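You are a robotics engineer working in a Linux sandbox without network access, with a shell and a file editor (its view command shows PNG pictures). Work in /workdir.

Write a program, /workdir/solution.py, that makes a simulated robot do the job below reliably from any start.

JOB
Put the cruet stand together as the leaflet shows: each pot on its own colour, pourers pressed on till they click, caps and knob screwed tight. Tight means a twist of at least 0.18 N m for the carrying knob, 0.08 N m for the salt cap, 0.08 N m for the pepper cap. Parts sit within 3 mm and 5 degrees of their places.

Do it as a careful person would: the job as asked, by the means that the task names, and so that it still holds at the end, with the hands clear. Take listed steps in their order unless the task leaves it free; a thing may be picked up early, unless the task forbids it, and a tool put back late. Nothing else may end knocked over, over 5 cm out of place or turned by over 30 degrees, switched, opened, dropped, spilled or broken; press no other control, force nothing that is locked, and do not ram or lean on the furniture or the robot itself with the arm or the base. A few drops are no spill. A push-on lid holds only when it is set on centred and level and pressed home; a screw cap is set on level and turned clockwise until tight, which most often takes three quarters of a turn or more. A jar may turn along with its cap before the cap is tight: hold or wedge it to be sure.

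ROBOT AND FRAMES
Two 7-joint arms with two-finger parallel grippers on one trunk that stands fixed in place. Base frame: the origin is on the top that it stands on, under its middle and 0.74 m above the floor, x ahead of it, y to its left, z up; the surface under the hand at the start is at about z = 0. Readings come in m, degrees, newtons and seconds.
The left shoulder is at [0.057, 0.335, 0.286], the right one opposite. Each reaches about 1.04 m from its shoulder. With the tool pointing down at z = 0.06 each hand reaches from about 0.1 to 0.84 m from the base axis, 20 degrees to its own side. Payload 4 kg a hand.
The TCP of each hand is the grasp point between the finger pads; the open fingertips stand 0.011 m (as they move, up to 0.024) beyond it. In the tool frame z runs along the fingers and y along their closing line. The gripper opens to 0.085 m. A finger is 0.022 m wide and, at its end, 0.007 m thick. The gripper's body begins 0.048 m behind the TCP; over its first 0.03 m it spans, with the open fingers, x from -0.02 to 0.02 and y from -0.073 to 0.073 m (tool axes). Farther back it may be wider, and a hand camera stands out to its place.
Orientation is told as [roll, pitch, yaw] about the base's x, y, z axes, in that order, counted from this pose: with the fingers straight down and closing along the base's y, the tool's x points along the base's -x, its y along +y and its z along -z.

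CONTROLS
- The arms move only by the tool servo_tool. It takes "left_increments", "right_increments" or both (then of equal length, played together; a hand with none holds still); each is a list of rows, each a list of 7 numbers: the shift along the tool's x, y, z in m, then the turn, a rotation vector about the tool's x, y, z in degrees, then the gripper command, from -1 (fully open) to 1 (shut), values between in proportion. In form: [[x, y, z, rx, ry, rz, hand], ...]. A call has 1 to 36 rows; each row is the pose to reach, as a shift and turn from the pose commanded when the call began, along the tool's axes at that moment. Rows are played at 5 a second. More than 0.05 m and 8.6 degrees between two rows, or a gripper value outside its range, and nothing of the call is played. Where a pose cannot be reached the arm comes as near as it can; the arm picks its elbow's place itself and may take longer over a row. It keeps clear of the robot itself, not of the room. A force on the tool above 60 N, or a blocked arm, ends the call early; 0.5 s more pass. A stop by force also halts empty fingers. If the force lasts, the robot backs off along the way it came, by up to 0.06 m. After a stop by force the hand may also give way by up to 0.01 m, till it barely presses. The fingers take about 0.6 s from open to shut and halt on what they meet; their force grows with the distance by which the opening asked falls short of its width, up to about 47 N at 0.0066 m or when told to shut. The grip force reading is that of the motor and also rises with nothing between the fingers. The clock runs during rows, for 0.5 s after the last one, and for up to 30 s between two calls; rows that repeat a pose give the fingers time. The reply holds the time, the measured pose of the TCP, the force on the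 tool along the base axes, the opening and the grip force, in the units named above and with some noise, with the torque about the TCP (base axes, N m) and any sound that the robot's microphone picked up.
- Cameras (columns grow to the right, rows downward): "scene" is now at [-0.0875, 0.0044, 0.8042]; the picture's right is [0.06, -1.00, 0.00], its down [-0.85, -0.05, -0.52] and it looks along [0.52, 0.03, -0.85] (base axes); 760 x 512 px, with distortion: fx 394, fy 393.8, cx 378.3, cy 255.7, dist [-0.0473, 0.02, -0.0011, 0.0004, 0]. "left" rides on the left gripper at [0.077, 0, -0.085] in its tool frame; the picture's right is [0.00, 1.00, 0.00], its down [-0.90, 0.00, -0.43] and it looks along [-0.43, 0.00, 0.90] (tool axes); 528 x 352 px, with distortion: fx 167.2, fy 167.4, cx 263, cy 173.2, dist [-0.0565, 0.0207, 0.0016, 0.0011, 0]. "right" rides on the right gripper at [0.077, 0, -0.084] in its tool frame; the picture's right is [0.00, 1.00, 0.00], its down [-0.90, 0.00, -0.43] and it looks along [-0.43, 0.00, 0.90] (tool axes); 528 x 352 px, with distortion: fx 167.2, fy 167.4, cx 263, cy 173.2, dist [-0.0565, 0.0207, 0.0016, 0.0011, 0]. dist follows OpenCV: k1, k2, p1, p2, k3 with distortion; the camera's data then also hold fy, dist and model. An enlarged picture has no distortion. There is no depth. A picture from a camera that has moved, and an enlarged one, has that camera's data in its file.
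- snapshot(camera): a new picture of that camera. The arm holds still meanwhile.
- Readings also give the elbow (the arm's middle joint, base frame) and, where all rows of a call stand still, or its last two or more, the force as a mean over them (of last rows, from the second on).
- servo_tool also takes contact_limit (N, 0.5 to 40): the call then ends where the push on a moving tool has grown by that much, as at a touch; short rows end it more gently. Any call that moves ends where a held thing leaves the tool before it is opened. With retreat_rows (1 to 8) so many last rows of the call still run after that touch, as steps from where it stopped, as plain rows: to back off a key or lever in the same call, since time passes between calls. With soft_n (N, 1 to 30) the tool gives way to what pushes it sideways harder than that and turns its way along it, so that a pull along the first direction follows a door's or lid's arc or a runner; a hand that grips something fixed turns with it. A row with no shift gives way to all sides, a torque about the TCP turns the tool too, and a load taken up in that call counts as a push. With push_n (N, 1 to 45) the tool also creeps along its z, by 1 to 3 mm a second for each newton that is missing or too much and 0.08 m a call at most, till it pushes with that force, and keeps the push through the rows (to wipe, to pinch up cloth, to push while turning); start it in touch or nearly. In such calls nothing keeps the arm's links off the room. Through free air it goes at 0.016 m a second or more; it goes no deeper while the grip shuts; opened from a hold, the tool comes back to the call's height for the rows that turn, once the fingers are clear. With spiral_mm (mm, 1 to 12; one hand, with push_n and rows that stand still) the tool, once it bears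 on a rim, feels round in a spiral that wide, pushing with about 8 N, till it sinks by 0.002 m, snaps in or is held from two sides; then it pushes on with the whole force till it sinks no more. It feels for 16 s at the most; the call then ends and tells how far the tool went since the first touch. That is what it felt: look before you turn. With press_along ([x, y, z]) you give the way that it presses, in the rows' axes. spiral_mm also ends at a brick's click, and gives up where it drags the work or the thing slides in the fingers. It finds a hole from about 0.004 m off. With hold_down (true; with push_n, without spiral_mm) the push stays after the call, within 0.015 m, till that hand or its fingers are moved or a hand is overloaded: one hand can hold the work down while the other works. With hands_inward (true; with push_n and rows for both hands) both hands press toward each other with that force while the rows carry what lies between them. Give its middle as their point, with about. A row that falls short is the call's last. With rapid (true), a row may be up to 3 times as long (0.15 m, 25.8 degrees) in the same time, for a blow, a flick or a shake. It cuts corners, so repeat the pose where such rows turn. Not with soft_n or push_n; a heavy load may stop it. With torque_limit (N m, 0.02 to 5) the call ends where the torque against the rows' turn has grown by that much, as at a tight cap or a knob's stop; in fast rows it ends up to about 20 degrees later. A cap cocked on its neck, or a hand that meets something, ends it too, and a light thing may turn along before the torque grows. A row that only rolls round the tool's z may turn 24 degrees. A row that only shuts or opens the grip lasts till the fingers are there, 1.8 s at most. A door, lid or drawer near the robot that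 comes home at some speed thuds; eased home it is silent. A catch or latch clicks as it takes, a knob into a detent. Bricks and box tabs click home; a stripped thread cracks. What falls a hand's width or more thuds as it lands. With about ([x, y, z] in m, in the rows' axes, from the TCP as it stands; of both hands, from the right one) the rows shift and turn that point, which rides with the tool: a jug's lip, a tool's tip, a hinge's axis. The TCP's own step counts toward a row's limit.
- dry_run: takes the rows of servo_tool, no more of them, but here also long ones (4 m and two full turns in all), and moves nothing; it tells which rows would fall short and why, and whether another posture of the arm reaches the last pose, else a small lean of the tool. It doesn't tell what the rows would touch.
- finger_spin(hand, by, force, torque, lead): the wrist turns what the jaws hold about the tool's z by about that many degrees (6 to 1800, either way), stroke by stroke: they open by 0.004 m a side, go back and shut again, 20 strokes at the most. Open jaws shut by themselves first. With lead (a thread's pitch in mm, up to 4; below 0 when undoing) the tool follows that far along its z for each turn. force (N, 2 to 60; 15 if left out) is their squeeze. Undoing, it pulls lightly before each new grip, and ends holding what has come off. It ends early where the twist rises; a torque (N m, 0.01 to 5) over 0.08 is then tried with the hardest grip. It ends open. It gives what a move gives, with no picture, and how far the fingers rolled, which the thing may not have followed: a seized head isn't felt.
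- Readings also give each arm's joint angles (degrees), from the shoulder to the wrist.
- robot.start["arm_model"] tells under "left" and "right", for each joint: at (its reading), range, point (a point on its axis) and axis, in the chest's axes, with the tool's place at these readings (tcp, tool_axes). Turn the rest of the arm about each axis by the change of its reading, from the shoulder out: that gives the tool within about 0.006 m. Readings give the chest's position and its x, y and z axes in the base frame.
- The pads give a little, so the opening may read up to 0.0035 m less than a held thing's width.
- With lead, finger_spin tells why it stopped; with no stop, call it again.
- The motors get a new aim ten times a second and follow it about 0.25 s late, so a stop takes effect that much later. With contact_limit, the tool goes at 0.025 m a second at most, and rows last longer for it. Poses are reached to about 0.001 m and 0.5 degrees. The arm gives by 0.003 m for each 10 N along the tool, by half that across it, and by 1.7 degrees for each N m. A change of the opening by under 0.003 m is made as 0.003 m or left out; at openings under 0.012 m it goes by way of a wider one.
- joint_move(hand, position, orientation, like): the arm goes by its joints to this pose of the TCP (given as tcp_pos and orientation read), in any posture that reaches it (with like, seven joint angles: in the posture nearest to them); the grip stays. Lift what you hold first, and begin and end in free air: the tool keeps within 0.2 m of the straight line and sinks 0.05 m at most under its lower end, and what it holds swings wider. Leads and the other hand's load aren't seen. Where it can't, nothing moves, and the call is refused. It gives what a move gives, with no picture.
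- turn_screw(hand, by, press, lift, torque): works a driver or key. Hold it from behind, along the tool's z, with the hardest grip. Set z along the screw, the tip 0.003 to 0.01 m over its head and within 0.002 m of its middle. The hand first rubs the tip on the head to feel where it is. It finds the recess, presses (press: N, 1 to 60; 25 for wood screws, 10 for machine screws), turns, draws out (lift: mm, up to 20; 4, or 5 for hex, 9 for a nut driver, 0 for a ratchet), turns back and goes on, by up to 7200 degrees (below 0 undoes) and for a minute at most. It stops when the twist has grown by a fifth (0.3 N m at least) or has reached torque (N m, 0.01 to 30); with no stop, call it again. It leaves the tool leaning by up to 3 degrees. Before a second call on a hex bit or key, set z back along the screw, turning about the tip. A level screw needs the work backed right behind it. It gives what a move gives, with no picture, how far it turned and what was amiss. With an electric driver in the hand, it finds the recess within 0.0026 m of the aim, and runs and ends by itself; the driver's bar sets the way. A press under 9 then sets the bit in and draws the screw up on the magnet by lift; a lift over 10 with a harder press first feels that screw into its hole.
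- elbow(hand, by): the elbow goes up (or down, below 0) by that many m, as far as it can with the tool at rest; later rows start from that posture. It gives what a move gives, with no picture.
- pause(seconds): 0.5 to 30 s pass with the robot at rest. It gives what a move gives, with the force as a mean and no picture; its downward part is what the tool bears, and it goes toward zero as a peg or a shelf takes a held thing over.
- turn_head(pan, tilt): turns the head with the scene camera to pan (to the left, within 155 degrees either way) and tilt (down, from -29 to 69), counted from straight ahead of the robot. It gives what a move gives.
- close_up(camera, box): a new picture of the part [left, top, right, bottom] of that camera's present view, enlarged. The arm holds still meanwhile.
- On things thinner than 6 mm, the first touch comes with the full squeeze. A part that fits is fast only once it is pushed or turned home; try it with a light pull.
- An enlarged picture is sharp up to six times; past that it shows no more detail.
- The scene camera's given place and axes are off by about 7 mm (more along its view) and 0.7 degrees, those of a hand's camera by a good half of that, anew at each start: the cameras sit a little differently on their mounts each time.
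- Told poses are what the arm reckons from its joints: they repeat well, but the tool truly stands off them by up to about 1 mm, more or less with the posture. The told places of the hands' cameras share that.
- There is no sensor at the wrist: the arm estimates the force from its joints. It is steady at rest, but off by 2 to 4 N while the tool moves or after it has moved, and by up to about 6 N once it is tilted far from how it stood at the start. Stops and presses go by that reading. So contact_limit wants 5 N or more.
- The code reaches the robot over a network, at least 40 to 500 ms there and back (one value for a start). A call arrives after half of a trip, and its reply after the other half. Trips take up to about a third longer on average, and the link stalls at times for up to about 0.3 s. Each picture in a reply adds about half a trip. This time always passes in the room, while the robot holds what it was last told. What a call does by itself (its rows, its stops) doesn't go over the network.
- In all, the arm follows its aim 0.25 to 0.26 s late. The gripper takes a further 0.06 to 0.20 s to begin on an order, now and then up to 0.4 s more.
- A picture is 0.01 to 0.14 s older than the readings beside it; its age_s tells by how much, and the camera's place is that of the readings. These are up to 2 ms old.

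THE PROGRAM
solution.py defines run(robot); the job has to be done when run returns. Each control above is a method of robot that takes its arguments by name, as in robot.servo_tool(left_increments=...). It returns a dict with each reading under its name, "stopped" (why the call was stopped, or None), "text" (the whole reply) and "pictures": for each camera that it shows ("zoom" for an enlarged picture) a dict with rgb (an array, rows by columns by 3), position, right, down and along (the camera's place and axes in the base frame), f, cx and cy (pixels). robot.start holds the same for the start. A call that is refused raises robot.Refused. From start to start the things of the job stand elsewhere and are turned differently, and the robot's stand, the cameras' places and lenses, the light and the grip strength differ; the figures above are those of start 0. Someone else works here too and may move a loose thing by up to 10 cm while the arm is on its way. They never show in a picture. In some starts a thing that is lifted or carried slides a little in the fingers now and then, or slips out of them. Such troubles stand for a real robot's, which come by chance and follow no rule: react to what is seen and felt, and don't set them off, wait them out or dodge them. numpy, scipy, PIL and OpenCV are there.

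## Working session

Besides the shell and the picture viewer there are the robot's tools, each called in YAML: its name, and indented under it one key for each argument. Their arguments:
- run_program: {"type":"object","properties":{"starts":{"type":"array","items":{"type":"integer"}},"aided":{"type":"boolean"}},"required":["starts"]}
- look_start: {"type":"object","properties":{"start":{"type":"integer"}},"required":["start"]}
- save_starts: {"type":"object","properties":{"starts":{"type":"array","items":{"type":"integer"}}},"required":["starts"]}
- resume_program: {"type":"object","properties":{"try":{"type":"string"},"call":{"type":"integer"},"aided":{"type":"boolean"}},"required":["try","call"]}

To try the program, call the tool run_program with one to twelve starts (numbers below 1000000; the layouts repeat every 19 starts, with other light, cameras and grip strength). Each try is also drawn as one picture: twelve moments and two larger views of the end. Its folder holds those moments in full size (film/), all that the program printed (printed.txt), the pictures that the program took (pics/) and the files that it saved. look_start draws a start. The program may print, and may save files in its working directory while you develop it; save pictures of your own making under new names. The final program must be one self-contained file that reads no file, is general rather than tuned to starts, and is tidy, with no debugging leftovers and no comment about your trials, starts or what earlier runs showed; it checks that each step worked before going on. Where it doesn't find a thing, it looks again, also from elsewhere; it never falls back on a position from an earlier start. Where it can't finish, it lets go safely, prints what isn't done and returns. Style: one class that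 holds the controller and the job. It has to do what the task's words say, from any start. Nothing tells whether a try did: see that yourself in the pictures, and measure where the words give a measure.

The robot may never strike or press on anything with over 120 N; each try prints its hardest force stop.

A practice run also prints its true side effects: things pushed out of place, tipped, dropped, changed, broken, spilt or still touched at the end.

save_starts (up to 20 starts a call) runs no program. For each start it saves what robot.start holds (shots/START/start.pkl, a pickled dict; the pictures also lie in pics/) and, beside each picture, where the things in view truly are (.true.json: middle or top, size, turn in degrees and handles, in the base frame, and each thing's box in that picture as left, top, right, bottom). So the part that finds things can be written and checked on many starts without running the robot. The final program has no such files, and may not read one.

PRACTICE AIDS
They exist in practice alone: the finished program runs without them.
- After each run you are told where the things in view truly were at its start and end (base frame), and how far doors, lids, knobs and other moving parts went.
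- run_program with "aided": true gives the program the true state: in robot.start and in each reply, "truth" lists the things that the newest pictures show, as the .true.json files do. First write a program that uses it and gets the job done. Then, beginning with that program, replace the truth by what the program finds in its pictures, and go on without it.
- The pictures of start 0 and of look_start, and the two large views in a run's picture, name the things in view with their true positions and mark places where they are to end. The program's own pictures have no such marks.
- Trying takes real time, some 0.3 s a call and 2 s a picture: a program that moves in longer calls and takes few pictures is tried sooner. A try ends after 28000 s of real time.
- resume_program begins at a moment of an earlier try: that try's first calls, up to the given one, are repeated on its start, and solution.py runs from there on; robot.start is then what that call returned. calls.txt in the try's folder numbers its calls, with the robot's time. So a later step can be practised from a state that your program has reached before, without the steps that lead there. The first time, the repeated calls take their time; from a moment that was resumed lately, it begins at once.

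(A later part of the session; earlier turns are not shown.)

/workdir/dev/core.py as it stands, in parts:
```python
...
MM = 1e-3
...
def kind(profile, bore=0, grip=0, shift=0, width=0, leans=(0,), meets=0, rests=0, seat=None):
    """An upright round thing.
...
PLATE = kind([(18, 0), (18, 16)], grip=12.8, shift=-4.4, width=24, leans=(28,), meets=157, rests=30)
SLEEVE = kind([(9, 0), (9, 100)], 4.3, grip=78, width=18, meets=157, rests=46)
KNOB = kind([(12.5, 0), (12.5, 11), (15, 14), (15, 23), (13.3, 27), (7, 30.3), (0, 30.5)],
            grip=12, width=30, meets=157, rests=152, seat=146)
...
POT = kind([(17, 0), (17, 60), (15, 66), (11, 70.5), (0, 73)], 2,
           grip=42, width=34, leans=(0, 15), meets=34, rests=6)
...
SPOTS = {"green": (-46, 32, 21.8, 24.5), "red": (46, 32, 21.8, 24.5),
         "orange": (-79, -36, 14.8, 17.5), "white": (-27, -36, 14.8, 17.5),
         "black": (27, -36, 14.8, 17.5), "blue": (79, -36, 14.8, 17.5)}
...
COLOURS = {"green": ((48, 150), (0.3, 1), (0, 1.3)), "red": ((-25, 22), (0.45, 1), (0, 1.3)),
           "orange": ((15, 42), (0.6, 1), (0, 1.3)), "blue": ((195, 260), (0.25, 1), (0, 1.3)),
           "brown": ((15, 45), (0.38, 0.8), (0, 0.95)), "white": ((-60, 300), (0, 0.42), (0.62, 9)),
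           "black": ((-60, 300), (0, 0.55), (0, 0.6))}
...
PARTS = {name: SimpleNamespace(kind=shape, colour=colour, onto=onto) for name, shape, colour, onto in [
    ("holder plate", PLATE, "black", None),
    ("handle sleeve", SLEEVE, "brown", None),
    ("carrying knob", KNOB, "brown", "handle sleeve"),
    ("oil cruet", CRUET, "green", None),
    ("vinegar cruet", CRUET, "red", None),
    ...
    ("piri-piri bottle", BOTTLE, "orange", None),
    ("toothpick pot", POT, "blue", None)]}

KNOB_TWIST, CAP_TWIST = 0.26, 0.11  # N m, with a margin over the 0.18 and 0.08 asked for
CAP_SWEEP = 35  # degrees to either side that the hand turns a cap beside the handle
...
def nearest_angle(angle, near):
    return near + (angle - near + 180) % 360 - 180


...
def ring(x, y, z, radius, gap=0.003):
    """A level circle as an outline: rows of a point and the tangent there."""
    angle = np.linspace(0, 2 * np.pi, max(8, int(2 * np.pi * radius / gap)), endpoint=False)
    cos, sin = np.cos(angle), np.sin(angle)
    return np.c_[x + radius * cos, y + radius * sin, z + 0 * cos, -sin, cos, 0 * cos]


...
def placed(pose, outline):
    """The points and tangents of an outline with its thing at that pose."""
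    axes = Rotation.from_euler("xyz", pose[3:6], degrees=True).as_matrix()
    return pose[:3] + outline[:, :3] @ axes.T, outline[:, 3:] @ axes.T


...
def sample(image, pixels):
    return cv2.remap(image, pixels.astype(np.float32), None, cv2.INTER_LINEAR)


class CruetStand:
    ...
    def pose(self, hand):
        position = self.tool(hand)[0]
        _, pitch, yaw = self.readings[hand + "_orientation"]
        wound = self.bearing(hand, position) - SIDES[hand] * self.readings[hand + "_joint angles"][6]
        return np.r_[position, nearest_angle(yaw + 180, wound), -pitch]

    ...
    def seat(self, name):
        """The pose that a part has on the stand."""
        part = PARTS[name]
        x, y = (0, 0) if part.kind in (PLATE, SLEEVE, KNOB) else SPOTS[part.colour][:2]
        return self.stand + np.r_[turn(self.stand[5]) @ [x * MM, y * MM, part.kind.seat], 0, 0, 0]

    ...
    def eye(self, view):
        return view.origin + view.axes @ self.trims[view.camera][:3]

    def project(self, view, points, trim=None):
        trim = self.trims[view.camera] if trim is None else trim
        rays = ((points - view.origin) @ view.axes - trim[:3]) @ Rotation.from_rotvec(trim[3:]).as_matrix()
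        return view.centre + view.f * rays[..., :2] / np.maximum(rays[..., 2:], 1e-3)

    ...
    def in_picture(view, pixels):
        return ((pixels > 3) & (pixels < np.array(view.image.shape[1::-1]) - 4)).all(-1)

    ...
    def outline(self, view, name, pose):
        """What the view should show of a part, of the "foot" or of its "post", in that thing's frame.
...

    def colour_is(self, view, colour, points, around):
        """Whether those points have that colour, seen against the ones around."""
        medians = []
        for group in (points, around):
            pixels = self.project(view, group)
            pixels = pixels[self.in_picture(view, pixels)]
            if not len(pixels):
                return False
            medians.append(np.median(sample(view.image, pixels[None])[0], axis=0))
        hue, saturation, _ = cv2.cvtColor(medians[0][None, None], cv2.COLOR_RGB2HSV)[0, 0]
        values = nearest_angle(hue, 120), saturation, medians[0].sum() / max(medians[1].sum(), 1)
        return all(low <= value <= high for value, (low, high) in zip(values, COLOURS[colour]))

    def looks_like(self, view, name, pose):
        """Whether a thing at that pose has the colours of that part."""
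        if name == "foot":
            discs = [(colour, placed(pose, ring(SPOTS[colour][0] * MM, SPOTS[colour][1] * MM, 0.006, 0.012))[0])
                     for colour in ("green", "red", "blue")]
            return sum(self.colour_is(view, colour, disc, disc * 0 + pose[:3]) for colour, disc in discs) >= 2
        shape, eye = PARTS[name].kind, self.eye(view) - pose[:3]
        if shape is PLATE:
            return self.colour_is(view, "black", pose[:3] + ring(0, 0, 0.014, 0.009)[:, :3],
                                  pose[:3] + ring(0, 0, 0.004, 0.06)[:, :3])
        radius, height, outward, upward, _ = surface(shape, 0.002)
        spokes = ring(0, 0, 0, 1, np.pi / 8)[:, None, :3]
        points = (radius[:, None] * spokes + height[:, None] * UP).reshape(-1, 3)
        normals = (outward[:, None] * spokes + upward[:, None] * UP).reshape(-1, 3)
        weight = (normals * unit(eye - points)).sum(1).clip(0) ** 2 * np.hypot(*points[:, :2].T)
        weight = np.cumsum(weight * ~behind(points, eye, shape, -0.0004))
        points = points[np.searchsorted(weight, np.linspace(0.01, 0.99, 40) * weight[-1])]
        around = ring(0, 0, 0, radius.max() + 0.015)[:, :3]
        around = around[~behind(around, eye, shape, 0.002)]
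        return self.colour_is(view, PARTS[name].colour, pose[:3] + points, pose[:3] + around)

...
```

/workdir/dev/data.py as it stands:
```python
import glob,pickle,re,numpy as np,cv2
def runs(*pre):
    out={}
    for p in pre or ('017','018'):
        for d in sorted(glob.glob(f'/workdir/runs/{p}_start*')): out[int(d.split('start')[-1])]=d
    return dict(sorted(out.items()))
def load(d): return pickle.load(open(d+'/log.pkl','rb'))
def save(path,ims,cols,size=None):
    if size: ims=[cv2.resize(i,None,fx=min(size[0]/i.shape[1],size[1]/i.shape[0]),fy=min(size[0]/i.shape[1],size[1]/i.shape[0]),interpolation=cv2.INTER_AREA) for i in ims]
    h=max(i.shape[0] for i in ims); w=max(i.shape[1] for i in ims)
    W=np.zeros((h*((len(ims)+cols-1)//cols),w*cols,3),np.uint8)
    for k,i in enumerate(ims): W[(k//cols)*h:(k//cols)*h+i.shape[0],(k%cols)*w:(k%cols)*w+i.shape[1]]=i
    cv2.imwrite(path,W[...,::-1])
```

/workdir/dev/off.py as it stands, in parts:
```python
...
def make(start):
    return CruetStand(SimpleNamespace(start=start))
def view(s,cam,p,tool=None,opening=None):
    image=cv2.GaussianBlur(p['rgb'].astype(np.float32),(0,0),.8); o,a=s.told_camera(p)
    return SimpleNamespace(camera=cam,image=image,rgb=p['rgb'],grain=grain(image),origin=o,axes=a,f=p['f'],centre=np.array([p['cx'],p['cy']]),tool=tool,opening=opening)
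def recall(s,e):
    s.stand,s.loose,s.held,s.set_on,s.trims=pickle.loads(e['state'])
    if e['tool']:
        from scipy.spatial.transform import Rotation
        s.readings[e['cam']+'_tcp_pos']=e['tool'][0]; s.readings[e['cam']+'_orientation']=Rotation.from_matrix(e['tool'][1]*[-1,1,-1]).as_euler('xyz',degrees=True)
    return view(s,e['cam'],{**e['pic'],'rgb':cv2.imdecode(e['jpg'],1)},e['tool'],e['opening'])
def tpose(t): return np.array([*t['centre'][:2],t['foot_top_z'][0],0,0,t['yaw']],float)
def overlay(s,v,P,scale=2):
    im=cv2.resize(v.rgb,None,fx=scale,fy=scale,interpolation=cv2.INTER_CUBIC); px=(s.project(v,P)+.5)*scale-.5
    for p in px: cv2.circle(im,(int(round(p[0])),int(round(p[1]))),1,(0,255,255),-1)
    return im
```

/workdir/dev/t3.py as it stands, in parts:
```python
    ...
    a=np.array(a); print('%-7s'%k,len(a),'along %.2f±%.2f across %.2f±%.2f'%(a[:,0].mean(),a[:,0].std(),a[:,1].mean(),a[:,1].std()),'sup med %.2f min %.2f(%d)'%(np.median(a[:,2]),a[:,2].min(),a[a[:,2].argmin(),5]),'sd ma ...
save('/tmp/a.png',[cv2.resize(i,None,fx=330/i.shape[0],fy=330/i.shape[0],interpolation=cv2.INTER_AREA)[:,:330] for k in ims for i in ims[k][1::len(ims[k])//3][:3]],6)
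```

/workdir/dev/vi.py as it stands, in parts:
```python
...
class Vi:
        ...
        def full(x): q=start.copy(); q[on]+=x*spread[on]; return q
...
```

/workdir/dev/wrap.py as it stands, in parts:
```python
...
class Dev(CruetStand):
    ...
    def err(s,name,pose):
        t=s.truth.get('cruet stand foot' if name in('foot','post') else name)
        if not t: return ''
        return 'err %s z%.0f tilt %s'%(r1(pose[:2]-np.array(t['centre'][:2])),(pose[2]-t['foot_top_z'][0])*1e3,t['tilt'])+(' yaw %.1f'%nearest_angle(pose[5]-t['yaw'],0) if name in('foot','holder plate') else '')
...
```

```bash
cd /workdir/runs && head -30 019_start3/dev.txt | cut -c1-220; echo; grep -v ' \. ' 019_start0/dev.txt | grep -v 'spot search\|spot look_from' | cut -c1-170 | head -70
```

```text
1 2   . servo l 4  [479.3, 255.3, 379.6] [-180.0, -0.0] F [0.7, 0.2, 0.6] Tz 0.11 w 0.0853 J67 [93.1, 150.3] ["left joints allow a turn about the tool's z of: [50.0, -350.0]"]
2 3   . servo r 3  [365.5, -87.2, 380.0] [180.0, 0.1] F [-0.6, -1.0, -1.4] Tz -0.06 w 0.0853 J67 [88.1, 137.8] ["right joints allow a turn about the tool's z of: [320.0, -40.0]"]
3 11   . joint l 0  [450.3, 420.0, 375.1] [0.0, -0.0] F [2.1, -2.0, -0.2] Tz 0.12 w 0.0853 J67 [87.8, 9.3] 
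4 19   . joint r 0  [449.8, -420.4, 375.2] [-0.1, -0.0] F [-2.3, 0.4, -1.0] Tz 0.04 w 0.0853 J67 [87.8, 10.7] 
5 20   . turn_ r 0  [449.8, -420.3, 375.1] [-0.1, -0.0] F [-2.3, 0.3, -1.1] Tz 0.05 w 0.0853 J67 [87.8, 10.7] 
8 20   spot search 8 foot sup 0.56 err [-15.4, 4.6] z0 tilt 0 yaw -0.7
9 42   . servo l 22  [476.5, -24.5, 330.2] [-40.8, 0.1] F [0.3, -0.9, 0.6] Tz 0.06 w 0.0853 J67 [92.4, -10.4] ["left joints allow a turn about the tool's z of: [200.0, -180.0]"]
10 42   spot look_at_foot 10 foot sup 0.62 err [-2.2, 6.2] z0 tilt 0 yaw -0.5
11 48   . servo l 22  [539.4, 36.1, 269.9] [50.3, 20.2] F [0.7, -0.1, 2.0] Tz 0.15 w 0.0853 J67 [86.8, -76.5] ["left joints allow a turn about the tool's z of: [280.0, -110.0]"]
12 50   . servo l 1  [540.3, 36.2, 269.6] [50.3, 20.1] F [0.2, -0.2, 1.6] Tz 0.14 w 0.0853 J67 [86.8, -76.5] ["left joints allow a turn about the tool's z of: [280.0, -110.0]"]
13 50   spot look_at_foot 13 foot sup 0.00 
14 55   . servo l 20  [449.9, 420.1, 362.6] [0.2, 0.1] F [1.8, -0.9, 0.4] Tz 0.03 w 0.0853 J67 [85.5, 8.6] ["left joints allow a turn about the tool's z of: [220.0, -190.0]"]
16 55   spot search 16 foot sup 0.55 err [-15.4, 4.6] z0 tilt 0 yaw -0.7
17 77   . servo l 22  [475.5, -25.8, 329.7] [-40.8, 0.2] F [0.8, -0.4, -1.1] Tz 0.21 w 0.0853 J67 [93.0, -12.1] ["left joints allow a turn about the tool's z of: [210.0, -180.0]"]
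18 77   spot look_at_foot 18 foot sup 0.64 err [-2.2, 5.9] z0 tilt 0 yaw -0.5
19 83   . servo l 22  [540.0, 36.2, 269.8] [50.1, 20.2] F [0.5, -0.1, 0.6] Tz 0.17 w 0.0853 J67 [86.7, -78.1] ["left joints allow a turn about the tool's z of: [290.0, -110.0]"]
20 83   spot look_at_foot 20 foot sup 0.00 
21 88   . servo l 20  [449.4, 420.0, 361.9] [0.4, -0.1] F [0.2, -1.8, -0.7] Tz 0.08 w 0.0853 J67 [85.2, 7.3] ["left joints allow a turn about the tool's z of: [220.0, -190.0]"]
23 88   spot search 23 foot sup 0.55 err [-15.4, 4.6] z0 tilt 0 yaw -0.7
24 109   . servo l 22  [473.9, -25.4, 329.5] [-41.2, -0.0] F [1.0, -1.0, -0.3] Tz 0.06 w 0.0853 J67 [93.0, -13.3] ["left joints allow a turn about the tool's z of: [210.0, -180.0]"]
25 109   spot look_at_foot 25 foot sup 0.61 err [-2.3, 6.1] z0 tilt 0 yaw -0.5
26 115   . servo l 22  [540.2, 37.0, 270.1] [50.6, 20.1] F [2.2, -0.3, 1.3] Tz 0.07 w 0.0853 J67 [87.1, -79.8] ["left joints allow a turn about the tool's z of: [290.0, -110.0]"]
27 115   spot look_at_foot 27 foot sup 0.00 
28 121   . servo l 19  [449.4, 419.9, 359.6] [0.1, -0.3] F [1.9, -2.5, 0.1] Tz 0.23 w 0.0853 J67 [84.9, 6.1] ["left joints allow a turn about the tool's z of: [220.0, -190.0]"]
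30 121   spot search 30 foot sup 0.55 err [-15.4, 4.6] z0 tilt 0 yaw -0.7
31 144   . servo l 21  [475.9, -25.7, 329.4] [-40.9, 0.3] F [0.7, -2.0, -0.4] Tz 0.1 w 0.0853 J67 [94.1, -14.6] ["left joints allow a turn about the tool's z of: [210.0, -180.0]"]
32 144   spot look_at_foot 32 foot sup 0.61 err [-2.2, 6.1] z0 tilt 0 yaw -0.5
33 150   . servo l 22  [539.8, 36.6, 269.6] [50.5, 19.7] F [-0.1, -1.3, 1.3] Tz 0.07 w 0.0853 J67 [86.6, -82.3] ["left joints allow a turn about the tool's z of: [290.0, -110.0]"]
34 150   spot look_at_foot 34 foot sup 0.00 
35 156   . servo l 20  [449.6, 420.8, 359.5] [-0.1, -0.1] F [2.2, -2.1, -0.1] Tz 0.13 w 0.0853 J67 [85.4, 4.6] ["left joints allow a turn about the tool's z of: [220.0, -190.0]"]

10 40   spot look_at_foot 10 foot sup 0.90 err [0.2, 0.3] z0 tilt 0 yaw -0.0
13 46   spot look_at_foot 13 foot sup 0.00 
18 70   spot look_at_foot 18 foot sup 0.88 err [0.1, -0.0] z0 tilt 0 yaw -0.0
20 75   spot look_at_foot 20 foot sup 0.00 
25 99   spot look_at_foot 25 foot sup 0.88 err [0.3, 0.1] z0 tilt 0 yaw -0.0
28 105   spot look_at_foot 28 foot sup 0.80 err [-0.7, -0.4] z0 tilt 0 yaw -0.0
30 109   spot look_at_foot 30 foot sup 0.73 err [-0.2, -1.6] z0 tilt 0 yaw -0.1
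32 113   spot look_at_foot 32 foot sup 0.90 err [-0.3, 1.1] z0 tilt 0 yaw -0.0
34 117   spot look_at_foot 34 foot sup 0.78 err [0.1, 1.6] z0 tilt 0 yaw 0.0
36 121   spot look_at_foot 36 foot sup 0.89 err [0.9, -0.8] z0 tilt 0 yaw -0.0
38 125   spot look_at_foot 38 foot sup 0.84 err [1.3, 0.2] z0 tilt 0 yaw -0.1
38 125   fit calibrate [25] foot sup 0.89 [444.6, -25.3, 3.1] moved [0.3, -0.4, 3.1] [0.3, 0.2, 0.0] err [0.6, -0.3] z3 tilt 0 yaw -0.0
38 125   fit calibrate [28] foot sup 0.96 [444.8, -24.4, 3.2] moved [1.5, 1.0, 3.2] [-0.3, 0.4, 0.1] err [0.8, 0.6] z3 tilt 0 yaw 0.1
38 125   fit calibrate [30] foot sup 0.93 [443.7, -25.8, 3.2] moved [-0.0, 0.8, 3.2] [-0.2, 0.3, 0.1] err [-0.3, -0.8] z3 tilt 0 yaw 0.0
38 125   fit calibrate [32] foot sup 0.94 [444.3, -24.4, 2.3] moved [0.7, -0.5, 2.3] [-0.0, 0.1, 0.0] err [0.3, 0.6] z2 tilt 0 yaw -0.0
38 125   fit calibrate [34] foot sup 0.94 [444.5, -24.5, 3.2] moved [0.4, -1.1, 3.2] [0.4, -0.1, 0.0] err [0.5, 0.5] z3 tilt 0 yaw 0.0
38 125   fit calibrate [36] foot sup 0.91 [444.2, -25.6, 2.4] moved [-0.7, 0.2, 2.4] [0.1, -0.2, -0.0] err [0.2, -0.6] z2 tilt 0 yaw -0.0
38 125   fit calibrate [38] foot sup 0.96 [443.7, -25.8, 3.3] moved [-1.6, -1.1, 3.3] [0.3, -0.3, 0.1] err [-0.3, -0.8] z3 tilt 0 yaw 0.1
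38 125   fit calibrate [25, 28, 30] foot sup 0.90 [444.3, -25.1, 0.0] moved [0.0, 0.0, 0.0] [0.0, 0.0, -0.0] err [0.3, -0.1] z0 tilt 0 yaw 0.4
44 156   spot look_at_foot 44 foot sup 0.57 err [2.3, 1.3] z0 tilt 0 yaw 0.0
46 160   spot look_at_foot 46 foot sup 0.72 err [-2.2, 2.5] z0 tilt 0 yaw -0.1
48 164   spot look_at_foot 48 foot sup 0.52 err [-1.6, 2.4] z0 tilt 0 yaw 0.0
50 168   spot look_at_foot 50 foot sup 0.50 err [-1.3, 3.3] z0 tilt 0 yaw -0.0
52 173   spot look_at_foot 52 foot sup 0.50 err [2.1, -1.7] z0 tilt 0 yaw 0.0
54 178   spot look_at_foot 54 foot sup 0.51 err [2.0, -3.2] z0 tilt 0 yaw 0.1
56 181   spot look_at_foot 56 foot sup 0.71 err [2.0, -2.0] z0 tilt 0 yaw 0.1
56 181   fit calibrate [44] foot sup 0.97 [447.0, -23.2, 7.4] moved [0.8, 0.6, 7.4] [0.4, 0.1, 0.0] err [3.0, 1.8] z7 tilt 0 yaw 0.0
56 181   fit calibrate [46] foot sup 0.93 [440.7, -20.4, 5.2] moved [-1.1, 2.1, 5.2] [-0.1, 0.3, 0.2] err [-3.3, 4.6] z5 tilt 0 yaw 0.1
56 181   fit calibrate [48] foot sup 0.93 [440.4, -23.8, 7.2] moved [-2.0, -1.2, 7.2] [-0.4, 0.4, -0.0] err [-3.6, 1.2] z7 tilt 0 yaw 0.0
56 181   fit calibrate [50] foot sup 0.93 [444.4, -20.7, 7.0] moved [1.7, 0.9, 7.0] [0.4, 0.3, 0.0] err [0.4, 4.3] z7 tilt 0 yaw 0.0
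56 181   fit calibrate [52] foot sup 0.96 [447.7, -25.5, 7.6] moved [1.5, 1.2, 7.6] [0.4, -0.2, 0.0] err [3.7, -0.5] z8 tilt 0 yaw 0.0
56 181   fit calibrate [54] foot sup 0.94 [444.4, -29.7, 6.7] moved [-1.5, -1.5, 6.7] [-0.4, -0.2, -0.0] err [0.4, -4.7] z7 tilt 0 yaw 0.0
56 181   fit calibrate [56] foot sup 0.92 [447.5, -29.6, 5.0] moved [1.6, -2.6, 5.0] [0.2, -0.3, 0.0] err [3.5, -4.6] z5 tilt 0 yaw 0.1
56 181   fit calibrate [44, 46, 48] foot sup 0.88 [444.0, -25.1, 0.0] moved [-0.0, 0.0, 0.0] [0.0, 0.0, -0.0] err [0.0, -0.1] z0 tilt 0 yaw 0.4
58 186   spot look_at_foot 58 foot sup 0.70 err [-11.6, 3.1] z0 tilt 0 yaw -0.6
58 186   fit calibrate [58] foot sup 0.95 [430.3, -21.7, 3.1] moved [-2.1, 0.2, 3.1] [-0.1, -1.0, 0.4] err [-13.7, 3.3] z3 tilt 0 yaw -0.2
58 186   fit calibrate [58] foot sup 0.95 [444.0, -25.1, 0.0] moved [0.0, 0.0, 0.0] [0.0, 0.0, 0.0] err [0.0, -0.1] z0 tilt 0 yaw 0.4
71 186 == mount holder plate
71 186  plan holder plate right 28 -45
74 227  plan holder plate right 28 -45
74 227  plan holder plate right 28 -45
78 239   fit pick [74, 78] holder plate sup 0.76 [584.7, -249.4, 4.6] moved [-0.8, 0.3, 0.6] [0.0, 0.0, -0.1] err [-0.3, -0.4] z1 tilt 0 yaw -0.1
78 239   fit pick [78] holder plate sup 0.71 [584.4, -249.1, 4.0] moved [-0.3, 0.2, 0.0] [0.0, 0.0, 0.1] err [-0.6, -0.1] z0 tilt 0 yaw 0.1
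82 243   fit see_held [82] holder plate sup 0.79 [584.0, -248.8, 4.3] moved [-0.4, 0.3, 0.3] [0.0, 0.2, -0.2] err [-1.0, 0.2] z0 tilt 0 yaw -0.2
82 243  held holder plate seen-hold [-0.6, 0.1, 0.0] lean 0.2 sup 0.79 true [0.3, -0.4, -0.2] tilt 0
84 248   fit see_held [84] holder plate sup 0.79 [444.0, -24.9, 188.5] moved [-0.1, -0.2, 0.7] [0.0, 0.2, -0.1] err [-0.0, 0.1] z0 tilt 0 yaw 0.0
84 248  held holder plate seen-hold [-0.3, 0.2, -0.6] lean 0.2 sup 0.79 true [0.0, 0.3, -0.2] tilt 0
85 248   fit track_stand [85] foot sup 0.76 [444.0, -25.2, 0.0] moved [0.0, -0.1, 0.0] [0.0, 0.0, -0.0] err [0.0, -0.2] z0 tilt 0 yaw 0.4
94 265   fit track_stand [94] holder plate sup 0.79 [443.5, -25.2, 30.0] moved [-0.6, 0.0, 0.0] [0.0, 0.0, -0.4] err [-0.5, -0.2] z0 tilt 0 yaw -0.0
95 265   fit confirm [95] holder plate sup 0.78 [443.6, -25.1, 30.0] moved [0.1, 0.1, 0.0] [0.0, 0.0, 0.0] err [-0.4, -0.1] z0 tilt 0 yaw -0.0
95 265 == done holder plate ([0.444, -0.025, 0.038], [0.03, 0.046], 0)
95 265 == mount handle sleeve
95 265 !! crash Traceback (most recent call last):
  File "/workdir/dev/wrap.py", line 54, in run
    try: super().run()
         ~~~~~~~~~~~^^
  File "/workdir/dev/core.py", line 1104, in run
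    self.assemble()
    ~~~~~~~~~~~~~^^
  File "/workdir/dev/core.py", line 1098, in assemble
    self.persist(self.mount, name)
    ~~~~~~~~~~~~^^^^^^^^^^^^^^^^^^
  File "/workdir/dev/core.py", line 1081, in persist
    return step(*arguments)
  File "/workdir/dev/wrap.py", line 50, in mount
    try: super().mount(name)
         ~~~~~~~~~~~~~^^^^^^
  File "/workdir/dev/core.py", line 1056, in mount
    self.pick(name)
    ~~~~~~~~~^^^^^^
```

```bash
cd /workdir/dev && cat > show.py <<'E'
"""show.py run n[:name] ... : logged pictures with the outline of a thing at its true pose"""
from off import *
d=glob.glob('/workdir/runs/'+sys.argv[1]+'*')[0]; L,start=load(d); s=make(start); ims=[]
for a in sys.argv[2:]:
    n,_,name=a.partition(':'); e=[e for e in L if e['n']==int(n)][0]; v=recall(s,e); im=v.rgb
    if name:
        name=[k for k in [*PARTS,'foot'] if name in k][0]; t=e['truth']['cruet stand foot' if name=='foot' else name]; p=tpose(t)
        if s.stand is None: s.stand=tpose(e['truth']['cruet stand foot'])
        im=overlay(s,v,placed(p,s.outline(v,name,p)[0])[0],1.5)
    im=im.copy(); cv2.putText(im,f"{n} {e['cam']} {e['by']}",(4,16),0,.55,(255,0,255),2); ims.append(im)
k=len(ims); save('/tmp/a.png',ims,1 if k==1 else 2 if k<=4 else 3,(900,640) if k==1 else (600,420) if k<=4 else (440,320))
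E
python3 show.py 019_start3 10:foot 13:foot
```

```text
(no output)
```

View /tmp/a.png

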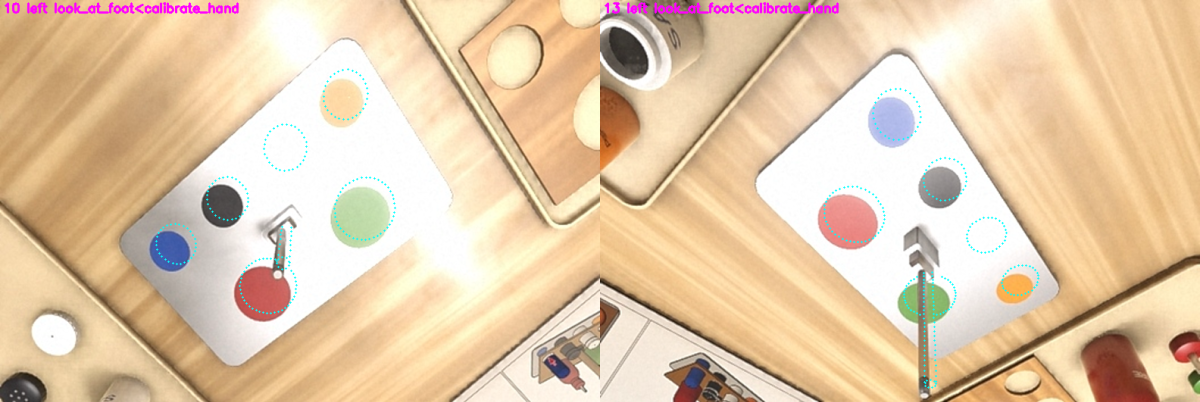

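```bash
cd /workdir/dev && python3 - <<'E'
s=open('core.py').read()
a=s.index("    def colour_is(self"); b=s.index("        shape, eye = PARTS[name].kind, self.eye(view) - pose[:3]")
s=s[:a]+'''    def colour_at(self, view, points):
        pixels = self.project(view, points)
        pixels = pixels[self.in_picture(view, pixels)]
        return np.median(sample(view.image, pixels[None])[0], axis=0) if len(pixels) else np.full(3, np.nan, "f")

    def colour_is(self, view, colour, points, around):
        """Whether those points have that colour, seen against the ones around."""
        own, ground = self.colour_at(view, points), self.colour_at(view, around)
        hue, saturation, _ = cv2.cvtColor(own[None, None], cv2.COLOR_RGB2HSV)[0, 0]
        values = nearest_angle(hue, 120), saturation, own.sum() / (ground.sum() + 1)
        return all(low <= value <= high for value, (low, high) in zip(values, COLOURS[colour]))

    def looks_like(self, view, name, pose):
        """Whether a thing at that pose has the colours of that part."""
        if name == "foot":
            green, red, orange, _, _, blue = [
                self.colour_at(view, placed(pose, ring(x * MM, y * MM, 0.006, 0.012))[0])
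                for x, y, _, _ in SPOTS.values()]
            return (green - red) @ [-1, 1, 0] > 35 or (blue - orange) @ [-1, 0, 1] > 70
'''+s[b:]
s=s.replace('''(0, 0) if part.kind in (PLATE, SLEEVE, KNOB) else SPOTS[part.colour][:2]''','''SPOTS[part.colour][:2] if part.kind.seat < PLATE.seat or part.colour != "brown" and part.onto else (0, 0)''')
s=s.replace('''        x, y = SPOTS[part.colour][:2] if part.kind.seat < PLATE.seat or part.colour != "brown" and part.onto else (0, 0)
''','''        x, y = (0, 0) if name in ON_THE_POST else SPOTS[part.colour][:2]
''')
s=s.replace('''    ("toothpick pot", POT, "blue", None)]}
''','''    ("toothpick pot", POT, "blue", None)]}
ON_THE_POST = ("holder plate", "handle sleeve", "carrying knob")
''')
open('core.py','w').write(s)
E
cat > t7.py <<'E'
from off import *
cal=pickle.load(open('/tmp/cal2.pkl','rb'))
L,start=load(runs()[1]); s=make(start)
for h in cal[1]: s.trims[h]=cal[1][h][0]
T=L[-1]['truth']; s.stand=tpose(T['cruet stand foot']); s.loose={n:tpose(T[n]) for n in PARTS}
e=[e for e in L if e['tag']=='holder plate'][0]; v=view(s,e['cam'],e['pic'],e['pose'],e['w']); g=s.loose['holder plate']
print(g, s.colour_at(v,g[:3]+ring(0,0,.014,.009)[:,:3]), s.colour_at(v,g[:3]+ring(0,0,.004,.06)[:,:3]))
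save('/tmp/a.png',[overlay(s,v,placed(g,s.outline(v,'holder plate',g)[0])[0],1.5)],1)
E
python3 t7.py
```

```text
[ 4.34e-01 -1.98e-01  4.00e-03  0.00e+00  0.00e+00  8.80e+01] [78.62989  77.522095 73.86978 ] [167.66365  130.47275   90.328926]
```

View /tmp/a.png

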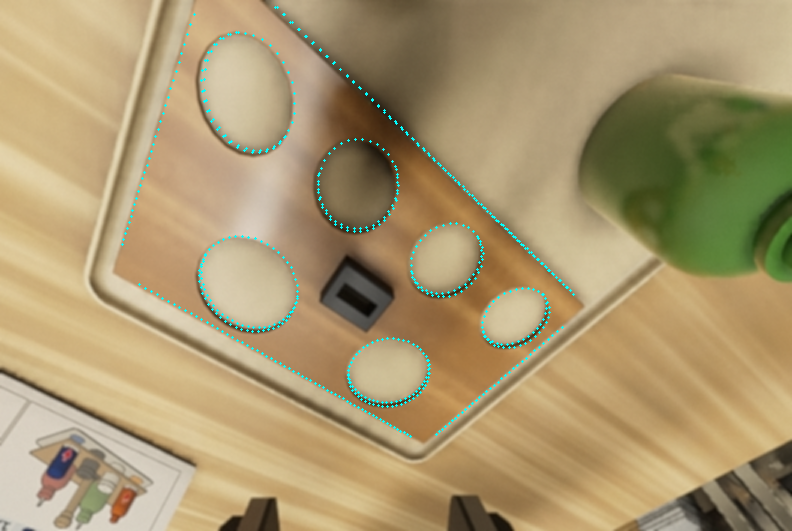

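```bash
cd /workdir/dev && python3 - <<'E'
s=open('core.py').read()
s=s.replace('''            return self.colour_is(view, "black", pose[:3] + ring(0, 0, 0.014, 0.009)[:, :3],
                                  pose[:3] + ring(0, 0, 0.004, 0.06)[:, :3])
''','''            return np.linalg.norm(pose[:2] - self.stand[:2]) > 0.08
''')
open('core.py','w').write(s)
E
```

```text
(no output)
```

run_program:
  starts: [3,5,0]
  aided: true

```text
start 3: the program ran to its end; ended at 276 s after 90 calls; force stops 0; side effects: none; picture: runs/020_start3/film.png
truly, at the start (base frame, m): cruet stand foot middle [0.492, -0.03, 0.079], turned 88.0 degrees; holder plate middle [0.437, -0.29, 0.012], turned 90.0 degrees; handle sleeve middle [0.4, 0.3, 0.054], turned 90.0 degrees; oil cruet middle [0.553, -0.352, 0.059], turned 90.0 degrees; vinegar cruet middle [0.553, -0.228, 0.059], turned 90.0 degrees; salt shaker middle [0.47, 0.16, 0.034], turned 90.0 degrees; pepper shaker middle [0.47, 0.23, 0.034], turned 90.0 degrees; piri-piri bottle middle [0.4, 0.16, 0.047], turned 90.0 degrees; toothpick pot middle [0.4, 0.23, 0.041], turned 90.0 degrees; carrying knob middle [0.51, 0.314, 0.019], turned 113.0 degrees; oil pourer middle [0.613, -0.318, 0.023], turned 90.0 degrees; vinegar pourer middle [0.613, -0.262, 0.023], turned 90.0 degrees; salt cap middle [0.545, 0.16, 0.011], turned 90.0 degrees; pepper cap middle [0.529, 0.223, 0.011], turned 91.0 degrees; shaker tray middle [0.505, 0.23, 0.013], turned 90.0 degrees; cruet stand leaflet middle [0.186, 0.003, 0.133], turned 96.0 degrees
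truly, at the end (base frame, m): cruet stand foot middle [0.492, -0.03, 0.079], turned 88.0 degrees; holder plate middle [0.492, -0.029, 0.038], turned 88.0 degrees; handle sleeve middle [0.4, 0.3, 0.054], turned 90.0 degrees; oil cruet middle [0.553, -0.352, 0.059], turned 90.0 degrees; vinegar cruet middle [0.553, -0.228, 0.059], turned 90.0 degrees; salt shaker middle [0.47, 0.16, 0.034], turned 90.0 degrees; pepper shaker middle [0.47, 0.23, 0.034], turned 90.0 degrees; piri-piri bottle middle [0.4, 0.16, 0.047], turned 90.0 degrees; toothpick pot middle [0.4, 0.23, 0.041], turned 90.0 degrees; carrying knob middle [0.51, 0.314, 0.019], turned 113.0 degrees; oil pourer middle [0.613, -0.318, 0.023], turned 90.0 degrees; vinegar pourer middle [0.613, -0.262, 0.023], turned 90.0 degrees; salt cap middle [0.545, 0.16, 0.011], turned 90.0 degrees; pepper cap middle [0.529, 0.223, 0.011], turned 91.0 degrees; cruet stand leaflet middle [0.186, 0.003, 0.133], turned 96.0 degrees; shaker tray middle [0.505, 0.23, 0.013], turned 90.0 degrees
['the right hand is out of reach: trying again', 'the right hand is out of reach: trying again', 'the right hand is out of reach: trying again', 'the right hand is out of reach: trying again', 'giving up: the right hand is out of reach', 'while clearing the hands: the right hand is out of reach', 'not done: handle sleeve, carrying knob, oil cruet, vinegar cruet, oil pourer, vinegar pourer, salt shaker, pepper shaker, salt cap, pepper cap, piri-piri bottle, toothpick pot']

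start 5: the program ran to its end; ended at 261 s after 90 calls; force stops 0; side effects: none; picture: runs/020_start5/film.png
truly, at the start (base frame, m): cruet stand foot middle [0.482, -0.041, 0.079], turned 88.0 degrees; holder plate middle [0.437, -0.29, 0.012], turned 90.0 degrees; handle sleeve middle [0.4, 0.307, 0.054], turned 88.0 degrees; oil cruet middle [0.553, -0.352, 0.059], turned 90.0 degrees; vinegar cruet middle [0.553, -0.228, 0.059], turned 90.0 degrees; salt shaker middle [0.464, 0.164, 0.034], turned 88.0 degrees; pepper shaker middle [0.455, 0.225, 0.034], turned -174.0 degrees; piri-piri bottle middle [0.394, 0.167, 0.047], turned 88.0 degrees; toothpick pot middle [0.397, 0.237, 0.041], turned 88.0 degrees; carrying knob middle [0.524, 0.308, 0.019], turned 111.0 degrees; oil pourer middle [0.613, -0.318, 0.023], turned 90.0 degrees; vinegar pourer middle [0.613, -0.262, 0.023], turned 90.0 degrees; salt cap middle [0.539, 0.161, 0.011], turned 88.0 degrees; pepper cap middle [0.542, 0.231, 0.011], turned 88.0 degrees; shaker tray middle [0.502, 0.233, 0.013], turned 88.0 degrees; cruet stand leaflet middle [0.211, -0.033, 0.133], turned 84.0 degrees
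truly, at the end (base frame, m): cruet stand foot middle [0.482, -0.041, 0.079], turned 88.0 degrees; holder plate middle [0.482, -0.04, 0.038], turned 88.0 degrees; handle sleeve middle [0.4, 0.307, 0.054], turned 88.0 degrees; oil cruet middle [0.553, -0.352, 0.059], turned 90.0 degrees; vinegar cruet middle [0.553, -0.228, 0.059], turned 90.0 degrees; salt shaker middle [0.464, 0.164, 0.034], turned 88.0 degrees; pepper shaker middle [0.455, 0.225, 0.034], turned -174.0 degrees; piri-piri bottle middle [0.394, 0.167, 0.047], turned 88.0 degrees; toothpick pot middle [0.397, 0.237, 0.041], turned 88.0 degrees; carrying knob middle [0.524, 0.308, 0.019], turned 111.0 degrees; oil pourer middle [0.613, -0.318, 0.023], turned 90.0 degrees; vinegar pourer middle [0.613, -0.262, 0.023], turned 90.0 degrees; salt cap middle [0.539, 0.161, 0.011], turned 88.0 degrees; pepper cap middle [0.542, 0.231, 0.011], turned 88.0 degrees; cruet stand leaflet middle [0.211, -0.033, 0.133], turned 84.0 degrees; shaker tray middle [0.502, 0.233, 0.013], turned 88.0 degrees
['the right hand is out of reach: trying again', 'the right hand is out of reach: trying again', 'the right hand is out of reach: trying again', 'the right hand is out of reach: trying again', 'giving up: the right hand is out of reach', 'while clearing the hands: the right hand is out of reach', 'not done: handle sleeve, carrying knob, oil cruet, vinegar cruet, oil pourer, vinegar pourer, salt shaker, pepper shaker, salt cap, pepper cap, piri-piri bottle, toothpick pot']

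start 0: the program ran to its end; ended at 449 s after 225 calls; force stops 0; side effects: none; picture: runs/020_start0/film.png
truly, at the start (base frame, m): cruet stand foot middle [0.444, -0.025, 0.079], turned 144.0 degrees; holder plate middle [0.585, -0.249, 0.012], turned 135.0 degrees; handle sleeve middle [0.131, 0.137, 0.054], turned 138.0 degrees; oil cruet middle [0.711, -0.211, 0.059], turned 135.0 degrees; vinegar cruet middle [0.623, -0.123, 0.059], turned 135.0 degrees; salt shaker middle [0.282, 0.096, 0.034], turned 138.0 degrees; pepper shaker middle [0.23, 0.143, 0.034], turned 138.0 degrees; piri-piri bottle middle [0.236, 0.044, 0.047], turned 138.0 degrees; toothpick pot middle [0.184, 0.091, 0.041], turned 138.0 degrees; carrying knob middle [0.202, 0.211, 0.019], turned -134.0 degrees; oil pourer middle [0.729, -0.145, 0.023], turned 135.0 degrees; vinegar pourer middle [0.689, -0.105, 0.023], turned 135.0 degrees; salt cap middle [0.359, 0.173, 0.011], turned -104.0 degrees; pepper cap middle [0.28, 0.199, 0.011], turned 138.0 degrees; cruet stand leaflet middle [0.23, -0.218, 0.133], turned 137.0 degrees; cruet tray middle [0.633, -0.201, 0.006], turned 135.0 degrees
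truly, at the end (base frame, m): cruet stand foot middle [0.444, -0.025, 0.079], turned 144.0 degrees; holder plate middle [0.444, -0.025, 0.038], turned 144.0 degrees; handle sleeve middle [0.444, -0.026, 0.096], turned 108.0 degrees; oil cruet middle [0.711, -0.211, 0.059], turned 135.0 degrees; vinegar cruet middle [0.623, -0.123, 0.059], turned 135.0 degrees; salt shaker middle [0.282, 0.096, 0.034], turned 138.0 degrees; pepper shaker middle [0.23, 0.143, 0.034], turned 138.0 degrees; piri-piri bottle middle [0.236, 0.044, 0.047], turned 138.0 degrees; toothpick pot middle [0.184, 0.091, 0.041], turned 138.0 degrees; carrying knob middle [0.202, 0.211, 0.019], turned -134.0 degrees; oil pourer middle [0.729, -0.145, 0.023], turned 135.0 degrees; vinegar pourer middle [0.689, -0.105, 0.023], turned 135.0 degrees; salt cap middle [0.359, 0.173, 0.011], turned -104.0 degrees; pepper cap middle [0.28, 0.199, 0.011], turned 138.0 degrees; cruet stand leaflet middle [0.23, -0.218, 0.133], turned 137.0 degrees
['the carrying knob is not seen from above: trying again', 'the carrying knob is not seen from above: trying again', 'the carrying knob is not seen from above: trying again', 'the carrying knob is not seen from above: trying again', 'giving up: the carrying knob is not seen from above', 'not done: carrying knob, oil cruet, vinegar cruet, oil pourer, vinegar pourer, salt shaker, pepper shaker, salt cap, pepper cap, piri-piri bottle, toothpick pot']
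```

```bash
cd /workdir/runs && sed -i 's/ex=\[l\[:110\] for l in r\[.text.\].split(.\\n.) if not l.startswith((/ex=[l[:130] for l in r["text"].split("\\n") if "joints allow" not in l and not l.startswith((/' ../dev/wrap.py; grep -A22 '== mount holder' 020_start3/dev.txt | tail -14 | sed 's/\[".*joints allow[^]]*\]"\]//' | cut -c1-250;  grep -A8 '== mount handle' 020_start3/dev.txt | head -8| sed 's/"[a-z]* joints allow[^]]*\]"//' | cut -c1-330; echo; grep -A45 '== mount handle' 020_start0/dev.txt | sed 's/"[a-z]* joints allow[^]]*\]"//' | grep -v 'look_from_above.*sup 0.00' | cut -c1-190
```

```text
61 207  plan holder plate right 28 90
61 207  plan holder plate right 28 90
62 216   . servo r 22  [440.0, -265.3, 220.2] [46.1, 22.0] F [-1.6, -1.2, 0.2] Tz -0.18 w 0.0441 J67 [86.7, 10.0] 
63 219   . servo r 11  [437.0, -276.4, 155.4] [89.9, 27.9] F [-1.4, -1.4, 0.5] Tz -0.19 w 0.0441 J67 [73.8, 26.9] 
64 224   . servo r 22 {'contact_limit': 6} [437.5, -276.1, 70.2] [90.3, 27.9] F [-1.2, -1.4, 0.1] Tz -0.09 w 0.0441 J67 [65.1, 17.4] 
65 226   . servo r 4 {'contact_limit': 6} [437.0, -276.3, 58.6] [90.3, 27.9] F [-0.1, -1.6, 0.2] Tz -0.25 w 0.0441 J67 [63.9, 16.1] 
66 226   fit pick [61, 66] holder plate sup 0.76 [437.4, -290.9, 4.4] moved [-0.1, 0.1, 0.4] [0.0, 0.0, -0.1] err [0.4, -0.9] z0 tilt 0 yaw 0.2
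66 226   fit pick [66] holder plate sup 0.80 [437.4, -291.0, 4.0] moved [0.0, -0.1, 0.0] [0.0, 0.0, -0.1] err [0.4, -1.0] z0 tilt 0 yaw 0.1
67 229   . servo r 2  [438.1, -276.0, 50.2] [90.1, 28.4] F [-0.5, -2.2, -0.1] Tz -0.28 w 0.0441 J67 [64.0, 15.6] 
68 230   . servo r 5 {'contact_limit': 6} [437.4, -276.3, 35.5] [89.8, 27.9] F [-1.3, -1.5, 0.0] Tz -0.03 w 0.0441 J67 [61.7, 13.5] 
69 232   . servo r 2  [437.5, -276.2, 35.9] [89.8, 27.8] F [-1.1, -1.4, 1.0] Tz 0.01 w 0.0241 J67 [61.7, 13.5] 
70 232   fit see_held [70] holder plate sup 0.79 [437.3, -290.2, 4.5] moved [-0.3, 0.8, 0.4] [0.0, -0.1, 0.3] err [0.3, -0.2] z0 tilt 0 yaw 0.1
70 232  held holder plate seen-hold [0.5, -0.3, -0.8] lean 0.1 sup 0.79 true [0.9, -0.6, -0.5] tilt 0
71 238   . servo r 21  [491.2, -15.3, 219.3] [87.9, 27.8] F [-0.5, -1.5, -1.1] Tz -0.13 w 0.0241 J67 [107.2, 28.4] 
84 260 == mount handle sleeve
84 260  plan handle sleeve left 0 -6
85 265   . servo r 22  [492.4, 8.2, 304.5] [87.9, 27.9] F [-0.7, -1.7, -0.1] Tz -0.17 w 0.0441 J67 [117.7, 52.9] ['right hand out of reach, approached as far as the arm can: row 4 (row 4: joint 6 at its end (1 is at the shoul', ]
85 265 !! trouble handle sleeve the right hand is out of reach
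85 265 == mount handle sleeve
85 265  plan handle sleeve left 0 -6
86 268   . servo r 22  [492.5, 7.9, 309.9] [87.7, 27.4] F [0.8, -2.1, 0.5] Tz -0.15 w 0.0441 J67 [117.4, 52.9] ['right hand out of reach, approached as far as the arm can: row 1 (row 1: joint 6 at its end (1 is at the shoul', ]
86 268 !! trouble handle sleeve the right hand is out of reach

81 216 == mount handle sleeve
81 216  plan handle sleeve right 0 81
82 222   . servo r 22  [313.9, 39.8, 220.1] [69.0, 12.5] F [-0.2, -0.5, -1.0] Tz 0.17 w 0.0441 J67 [83.0, -5.0] []
83 226   . servo r 19  [185.9, 109.9, 220.0] [152.1, -0.1] F [-1.3, 0.9, -0.2] Tz 0.17 w 0.0441 J67 [71.9, 48.7] []
84 226   spot look_from_above 84 piri-piri bottle sup 0.72 err [-0.7, -0.2] z0 tilt 0
84 226   spot look_from_above 84 carrying knob sup 0.85 err [0.2, -0.0] z0 tilt 0
84 226   spot look_from_above 84 pepper cap sup 0.74 err [-0.2, -0.0] z0 tilt 0
84 226   spot look_from_above 84 toothpick pot sup 0.59 err [-0.7, -0.5] z0 tilt 0
84 226   spot look_from_above 84 salt shaker sup 0.57 err [-0.5, 0.2] z0 tilt 0
85 226   spot look_from_above 85 handle sleeve sup 0.79 err [0.3, 0.4] z0 tilt 0
85 226  plan handle sleeve right 0 81
85 226  plan handle sleeve right 0 81
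86 237   . servo r 19  [130.5, 137.3, 155.3] [81.5, 0.3] F [1.6, 1.4, -0.5] Tz 0.08 w 0.0299 J67 [59.0, -21.2] []
87 238   . servo r 3 {'contact_limit': 6} [131.6, 137.2, 147.1] [81.3, -0.3] F [2.3, -0.1, 0.6] Tz 0.28 w 0.0299 J67 [57.1, -22.1] []
88 238   fit pick [85, 88] handle sleeve sup 0.67 [131.4, 137.2, 3.1] moved [0.2, -0.2, -0.9] [0.0, 0.0, 0.0] err [0.4, 0.2] z-1 tilt 0
88 238   fit pick [88] handle sleeve sup 0.66 [131.5, 137.2, 4.0] moved [0.0, 0.0, 0.0] [0.0, 0.0, 0.0] err [0.5, 0.2] z0 tilt 0
89 239   . servo r 2  [131.1, 137.8, 140.4] [81.3, 0.3] F [2.9, -0.6, -1.8] Tz 0.27 w 0.0299 J67 [56.9, -22.1] []
90 241   . servo r 10 {'contact_limit': 6} [131.2, 136.6, 105.8] [81.4, 0.3] F [-0.9, -0.3, -0.1] Tz 0.28 w 0.0299 J67 [52.1, -24.4] []
91 242   . servo r 2  [131.6, 136.8, 106.1] [81.3, -0.2] F [0.4, -0.4, 0.2] Tz 0.3 w 0.0177 J67 [51.6, -24.8] []
92 242   fit see_held [92] handle sleeve sup 0.73 [131.4, 136.8, 2.5] moved [-0.5, -0.3, -1.5] [0.0, -0.0, 0.0] err [-0.6, -0.2] z-1 tilt 0
92 242  held handle sleeve seen-hold [-0.4, -0.4, 1.5] lean 0.0 sup 0.73 true [-0.1, 0.2, 0.0] tilt 0
93 248   . servo r 22  [443.5, -24.4, 289.9] [39.0, -0.2] F [-1.4, -1.0, -1.1] Tz 0.34 w 0.0168 J67 [78.9, -9.9] []
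94 249   . servo r 2  [443.1, -24.3, 290.0] [39.1, -0.2] F [-1.3, -1.0, -1.1] Tz 0.34 w 0.0168 J67 [78.9, -9.9] []
95 249   fit see_held [95] handle sleeve sup 0.66 [443.1, -24.3, 186.8] moved [-0.3, -0.2, -1.1] [0.0, -0.4, 0.0] err [0.1, -0.3] z-1 tilt 0
95 249  held handle sleeve seen-hold [-0.4, -0.0, 1.1] lean 0.4 sup 0.66 true [-0.3, -0.3, -0.1] tilt 0
96 249   fit track_stand [96] holder plate sup 0.77 [444.4, -24.5, 30.0] moved [0.8, -0.3, 0.0] [0.0, 0.0, 0.1] err [0.4, 0.5] z0 tilt 0 yaw 0.1
97 249   fit aim [97] post sup 0.76 [444.7, -25.1, 0.0] moved [0.4, -0.6, 0.0] [0.0, 0.0, 0.0] err [0.7, -0.1] z0 tilt 0
98 251   . servo r 6 {'contact_limit': 8} [443.9, -25.3, 272.9] [38.6, -0.1] F [-1.4, -0.3, -1.5] Tz 0.14 w 0.0168 J67 [76.1, -10.5] []
99 252   . servo r 3 {'contact_limit': 8} [444.4, -25.2, 266.7] [39.1, -0.1] F [-1.3, 0.0, -0.6] Tz 0.18 w 0.0168 J67 [75.2, -10.2] []
100 253   . servo r 2 {'contact_limit': 8} [444.9, -25.0, 263.6] [39.1, -0.1] F [-0.9, 1.1, -0.6] Tz 0.16 w 0.0168 J67 [74.7, -10.2] []
101 258   . servo r 22 {'contact_limit': 6} [444.5, -25.0, 176.3] [39.1, -0.5] F [0.7, 0.2, -0.9] Tz 0.15 w 0.0168 J67 [60.7, -13.6] []
102 260   . servo r 9 {'contact_limit': 6} [444.2, -25.6, 148.0] [38.6, -0.1] F [0.4, 0.8, 0.4] Tz 0.26 w 0.0168 J67 [57.0, -14.6] [, 'TOUCH']
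103 262   . servo r 2 {'contact_limit': 6} [444.2, -25.5, 148.0] [38.6, -0.1] F [1.0, -0.2, 0.8] Tz 0.24 w 0.0168 J67 [57.0, -14.6] [, 'TOUCH']
104 263   . servo r 2  [444.1, -25.5, 147.9] [38.6, -0.0] F [1.1, -0.2, 0.5] Tz 0.24 w 0.0255 J67 [57.0, -14.6] []
105 264   . servo r 4  [444.7, -26.0, 216.2] [38.6, -0.1] F [-0.4, -0.6, -2.1] Tz 0.15 w 0.0255 J67 [67.2, -12.1] []
106 264   fit track_stand [106] holder plate sup 0.80 [444.2, -24.4, 30.0] moved [-0.1, 0.1, 0.0] [0.0, 0.0, 0.0] err [0.2, 0.6] z0 tilt 0 yaw 0.1
107 264   fit confirm [107] handle sleeve sup 0.20 [444.3, -24.7, 46.0] moved [0.1, -0.3, 0.0] [0.0, 0.0, 0.0] err [0.3, 1.3] z-0 tilt 0
108 267   . servo r 13  [444.7, -24.0, 229.3] [-21.2, 0.1] F [0.3, -0.1, -1.1] Tz 0.24 w 0.0255 J67 [67.9, -64.6] []
109 267   fit track_stand [109] holder plate sup 0.76 [443.8, -24.4, 30.0] moved [-0.4, 0.0, 0.0] [0.0, 0.0, -0.2] err [-0.2, 0.6] z0 tilt 0 yaw -0.1
110 267   fit confirm [110] handle sleeve sup 0.49 [443.6, -25.3, 46.0] moved [-0.3, -0.9, 0.0] [0.0, 0.0, 0.0] err [-0.4, 0.7] z0 tilt 0
110 267 == done handle sleeve ([0.444, -0.026, 0.096], [0.046, 0.146], 0)
110 267 == mount carrying knob
110 267  plan carrying knob right 0 80
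111 274   . servo r 22  [310.7, 104.9, 230.0] [83.7, 0.3] F [0.3, 1.0, -0.6] Tz 0.29 w 0.0255 J67 [72.8, 6.0] []
112 277   . servo r 13  [245.9, 169.3, 219.9] [135.5, -0.3] F [0.8, -0.1, -2.3] Tz 0.2 w 0.0255 J67 [76.9, 42.4] []
```

```bash
cd /workdir/runs && grep -A25 '== mount carrying' 020_start0/dev.txt | head -26| sed 's/"[a-z]* joints allow[^]]*\]"//' | grep 'knob' | cut -c1-150; cd ../dev; python3 show.py 020_start0 114:knob 107:sleeve 97 95:sleeve
```

```text
110 267 == mount carrying knob
110 267  plan carrying knob right 0 80
114 277   spot look_from_above 114 carrying knob sup 0.00 
115 277   spot search 115 carrying knob sup 0.00 
116 277   spot search 116 carrying knob sup 0.00 
117 277   spot search 117 carrying knob sup 0.35 err [17.6, -51.5] z0 tilt 0
120 282   spot look_from_above 120 carrying knob sup 0.00 
121 282   spot search 121 carrying knob sup 0.95 err [0.1, 0.2] z0 tilt 0
```

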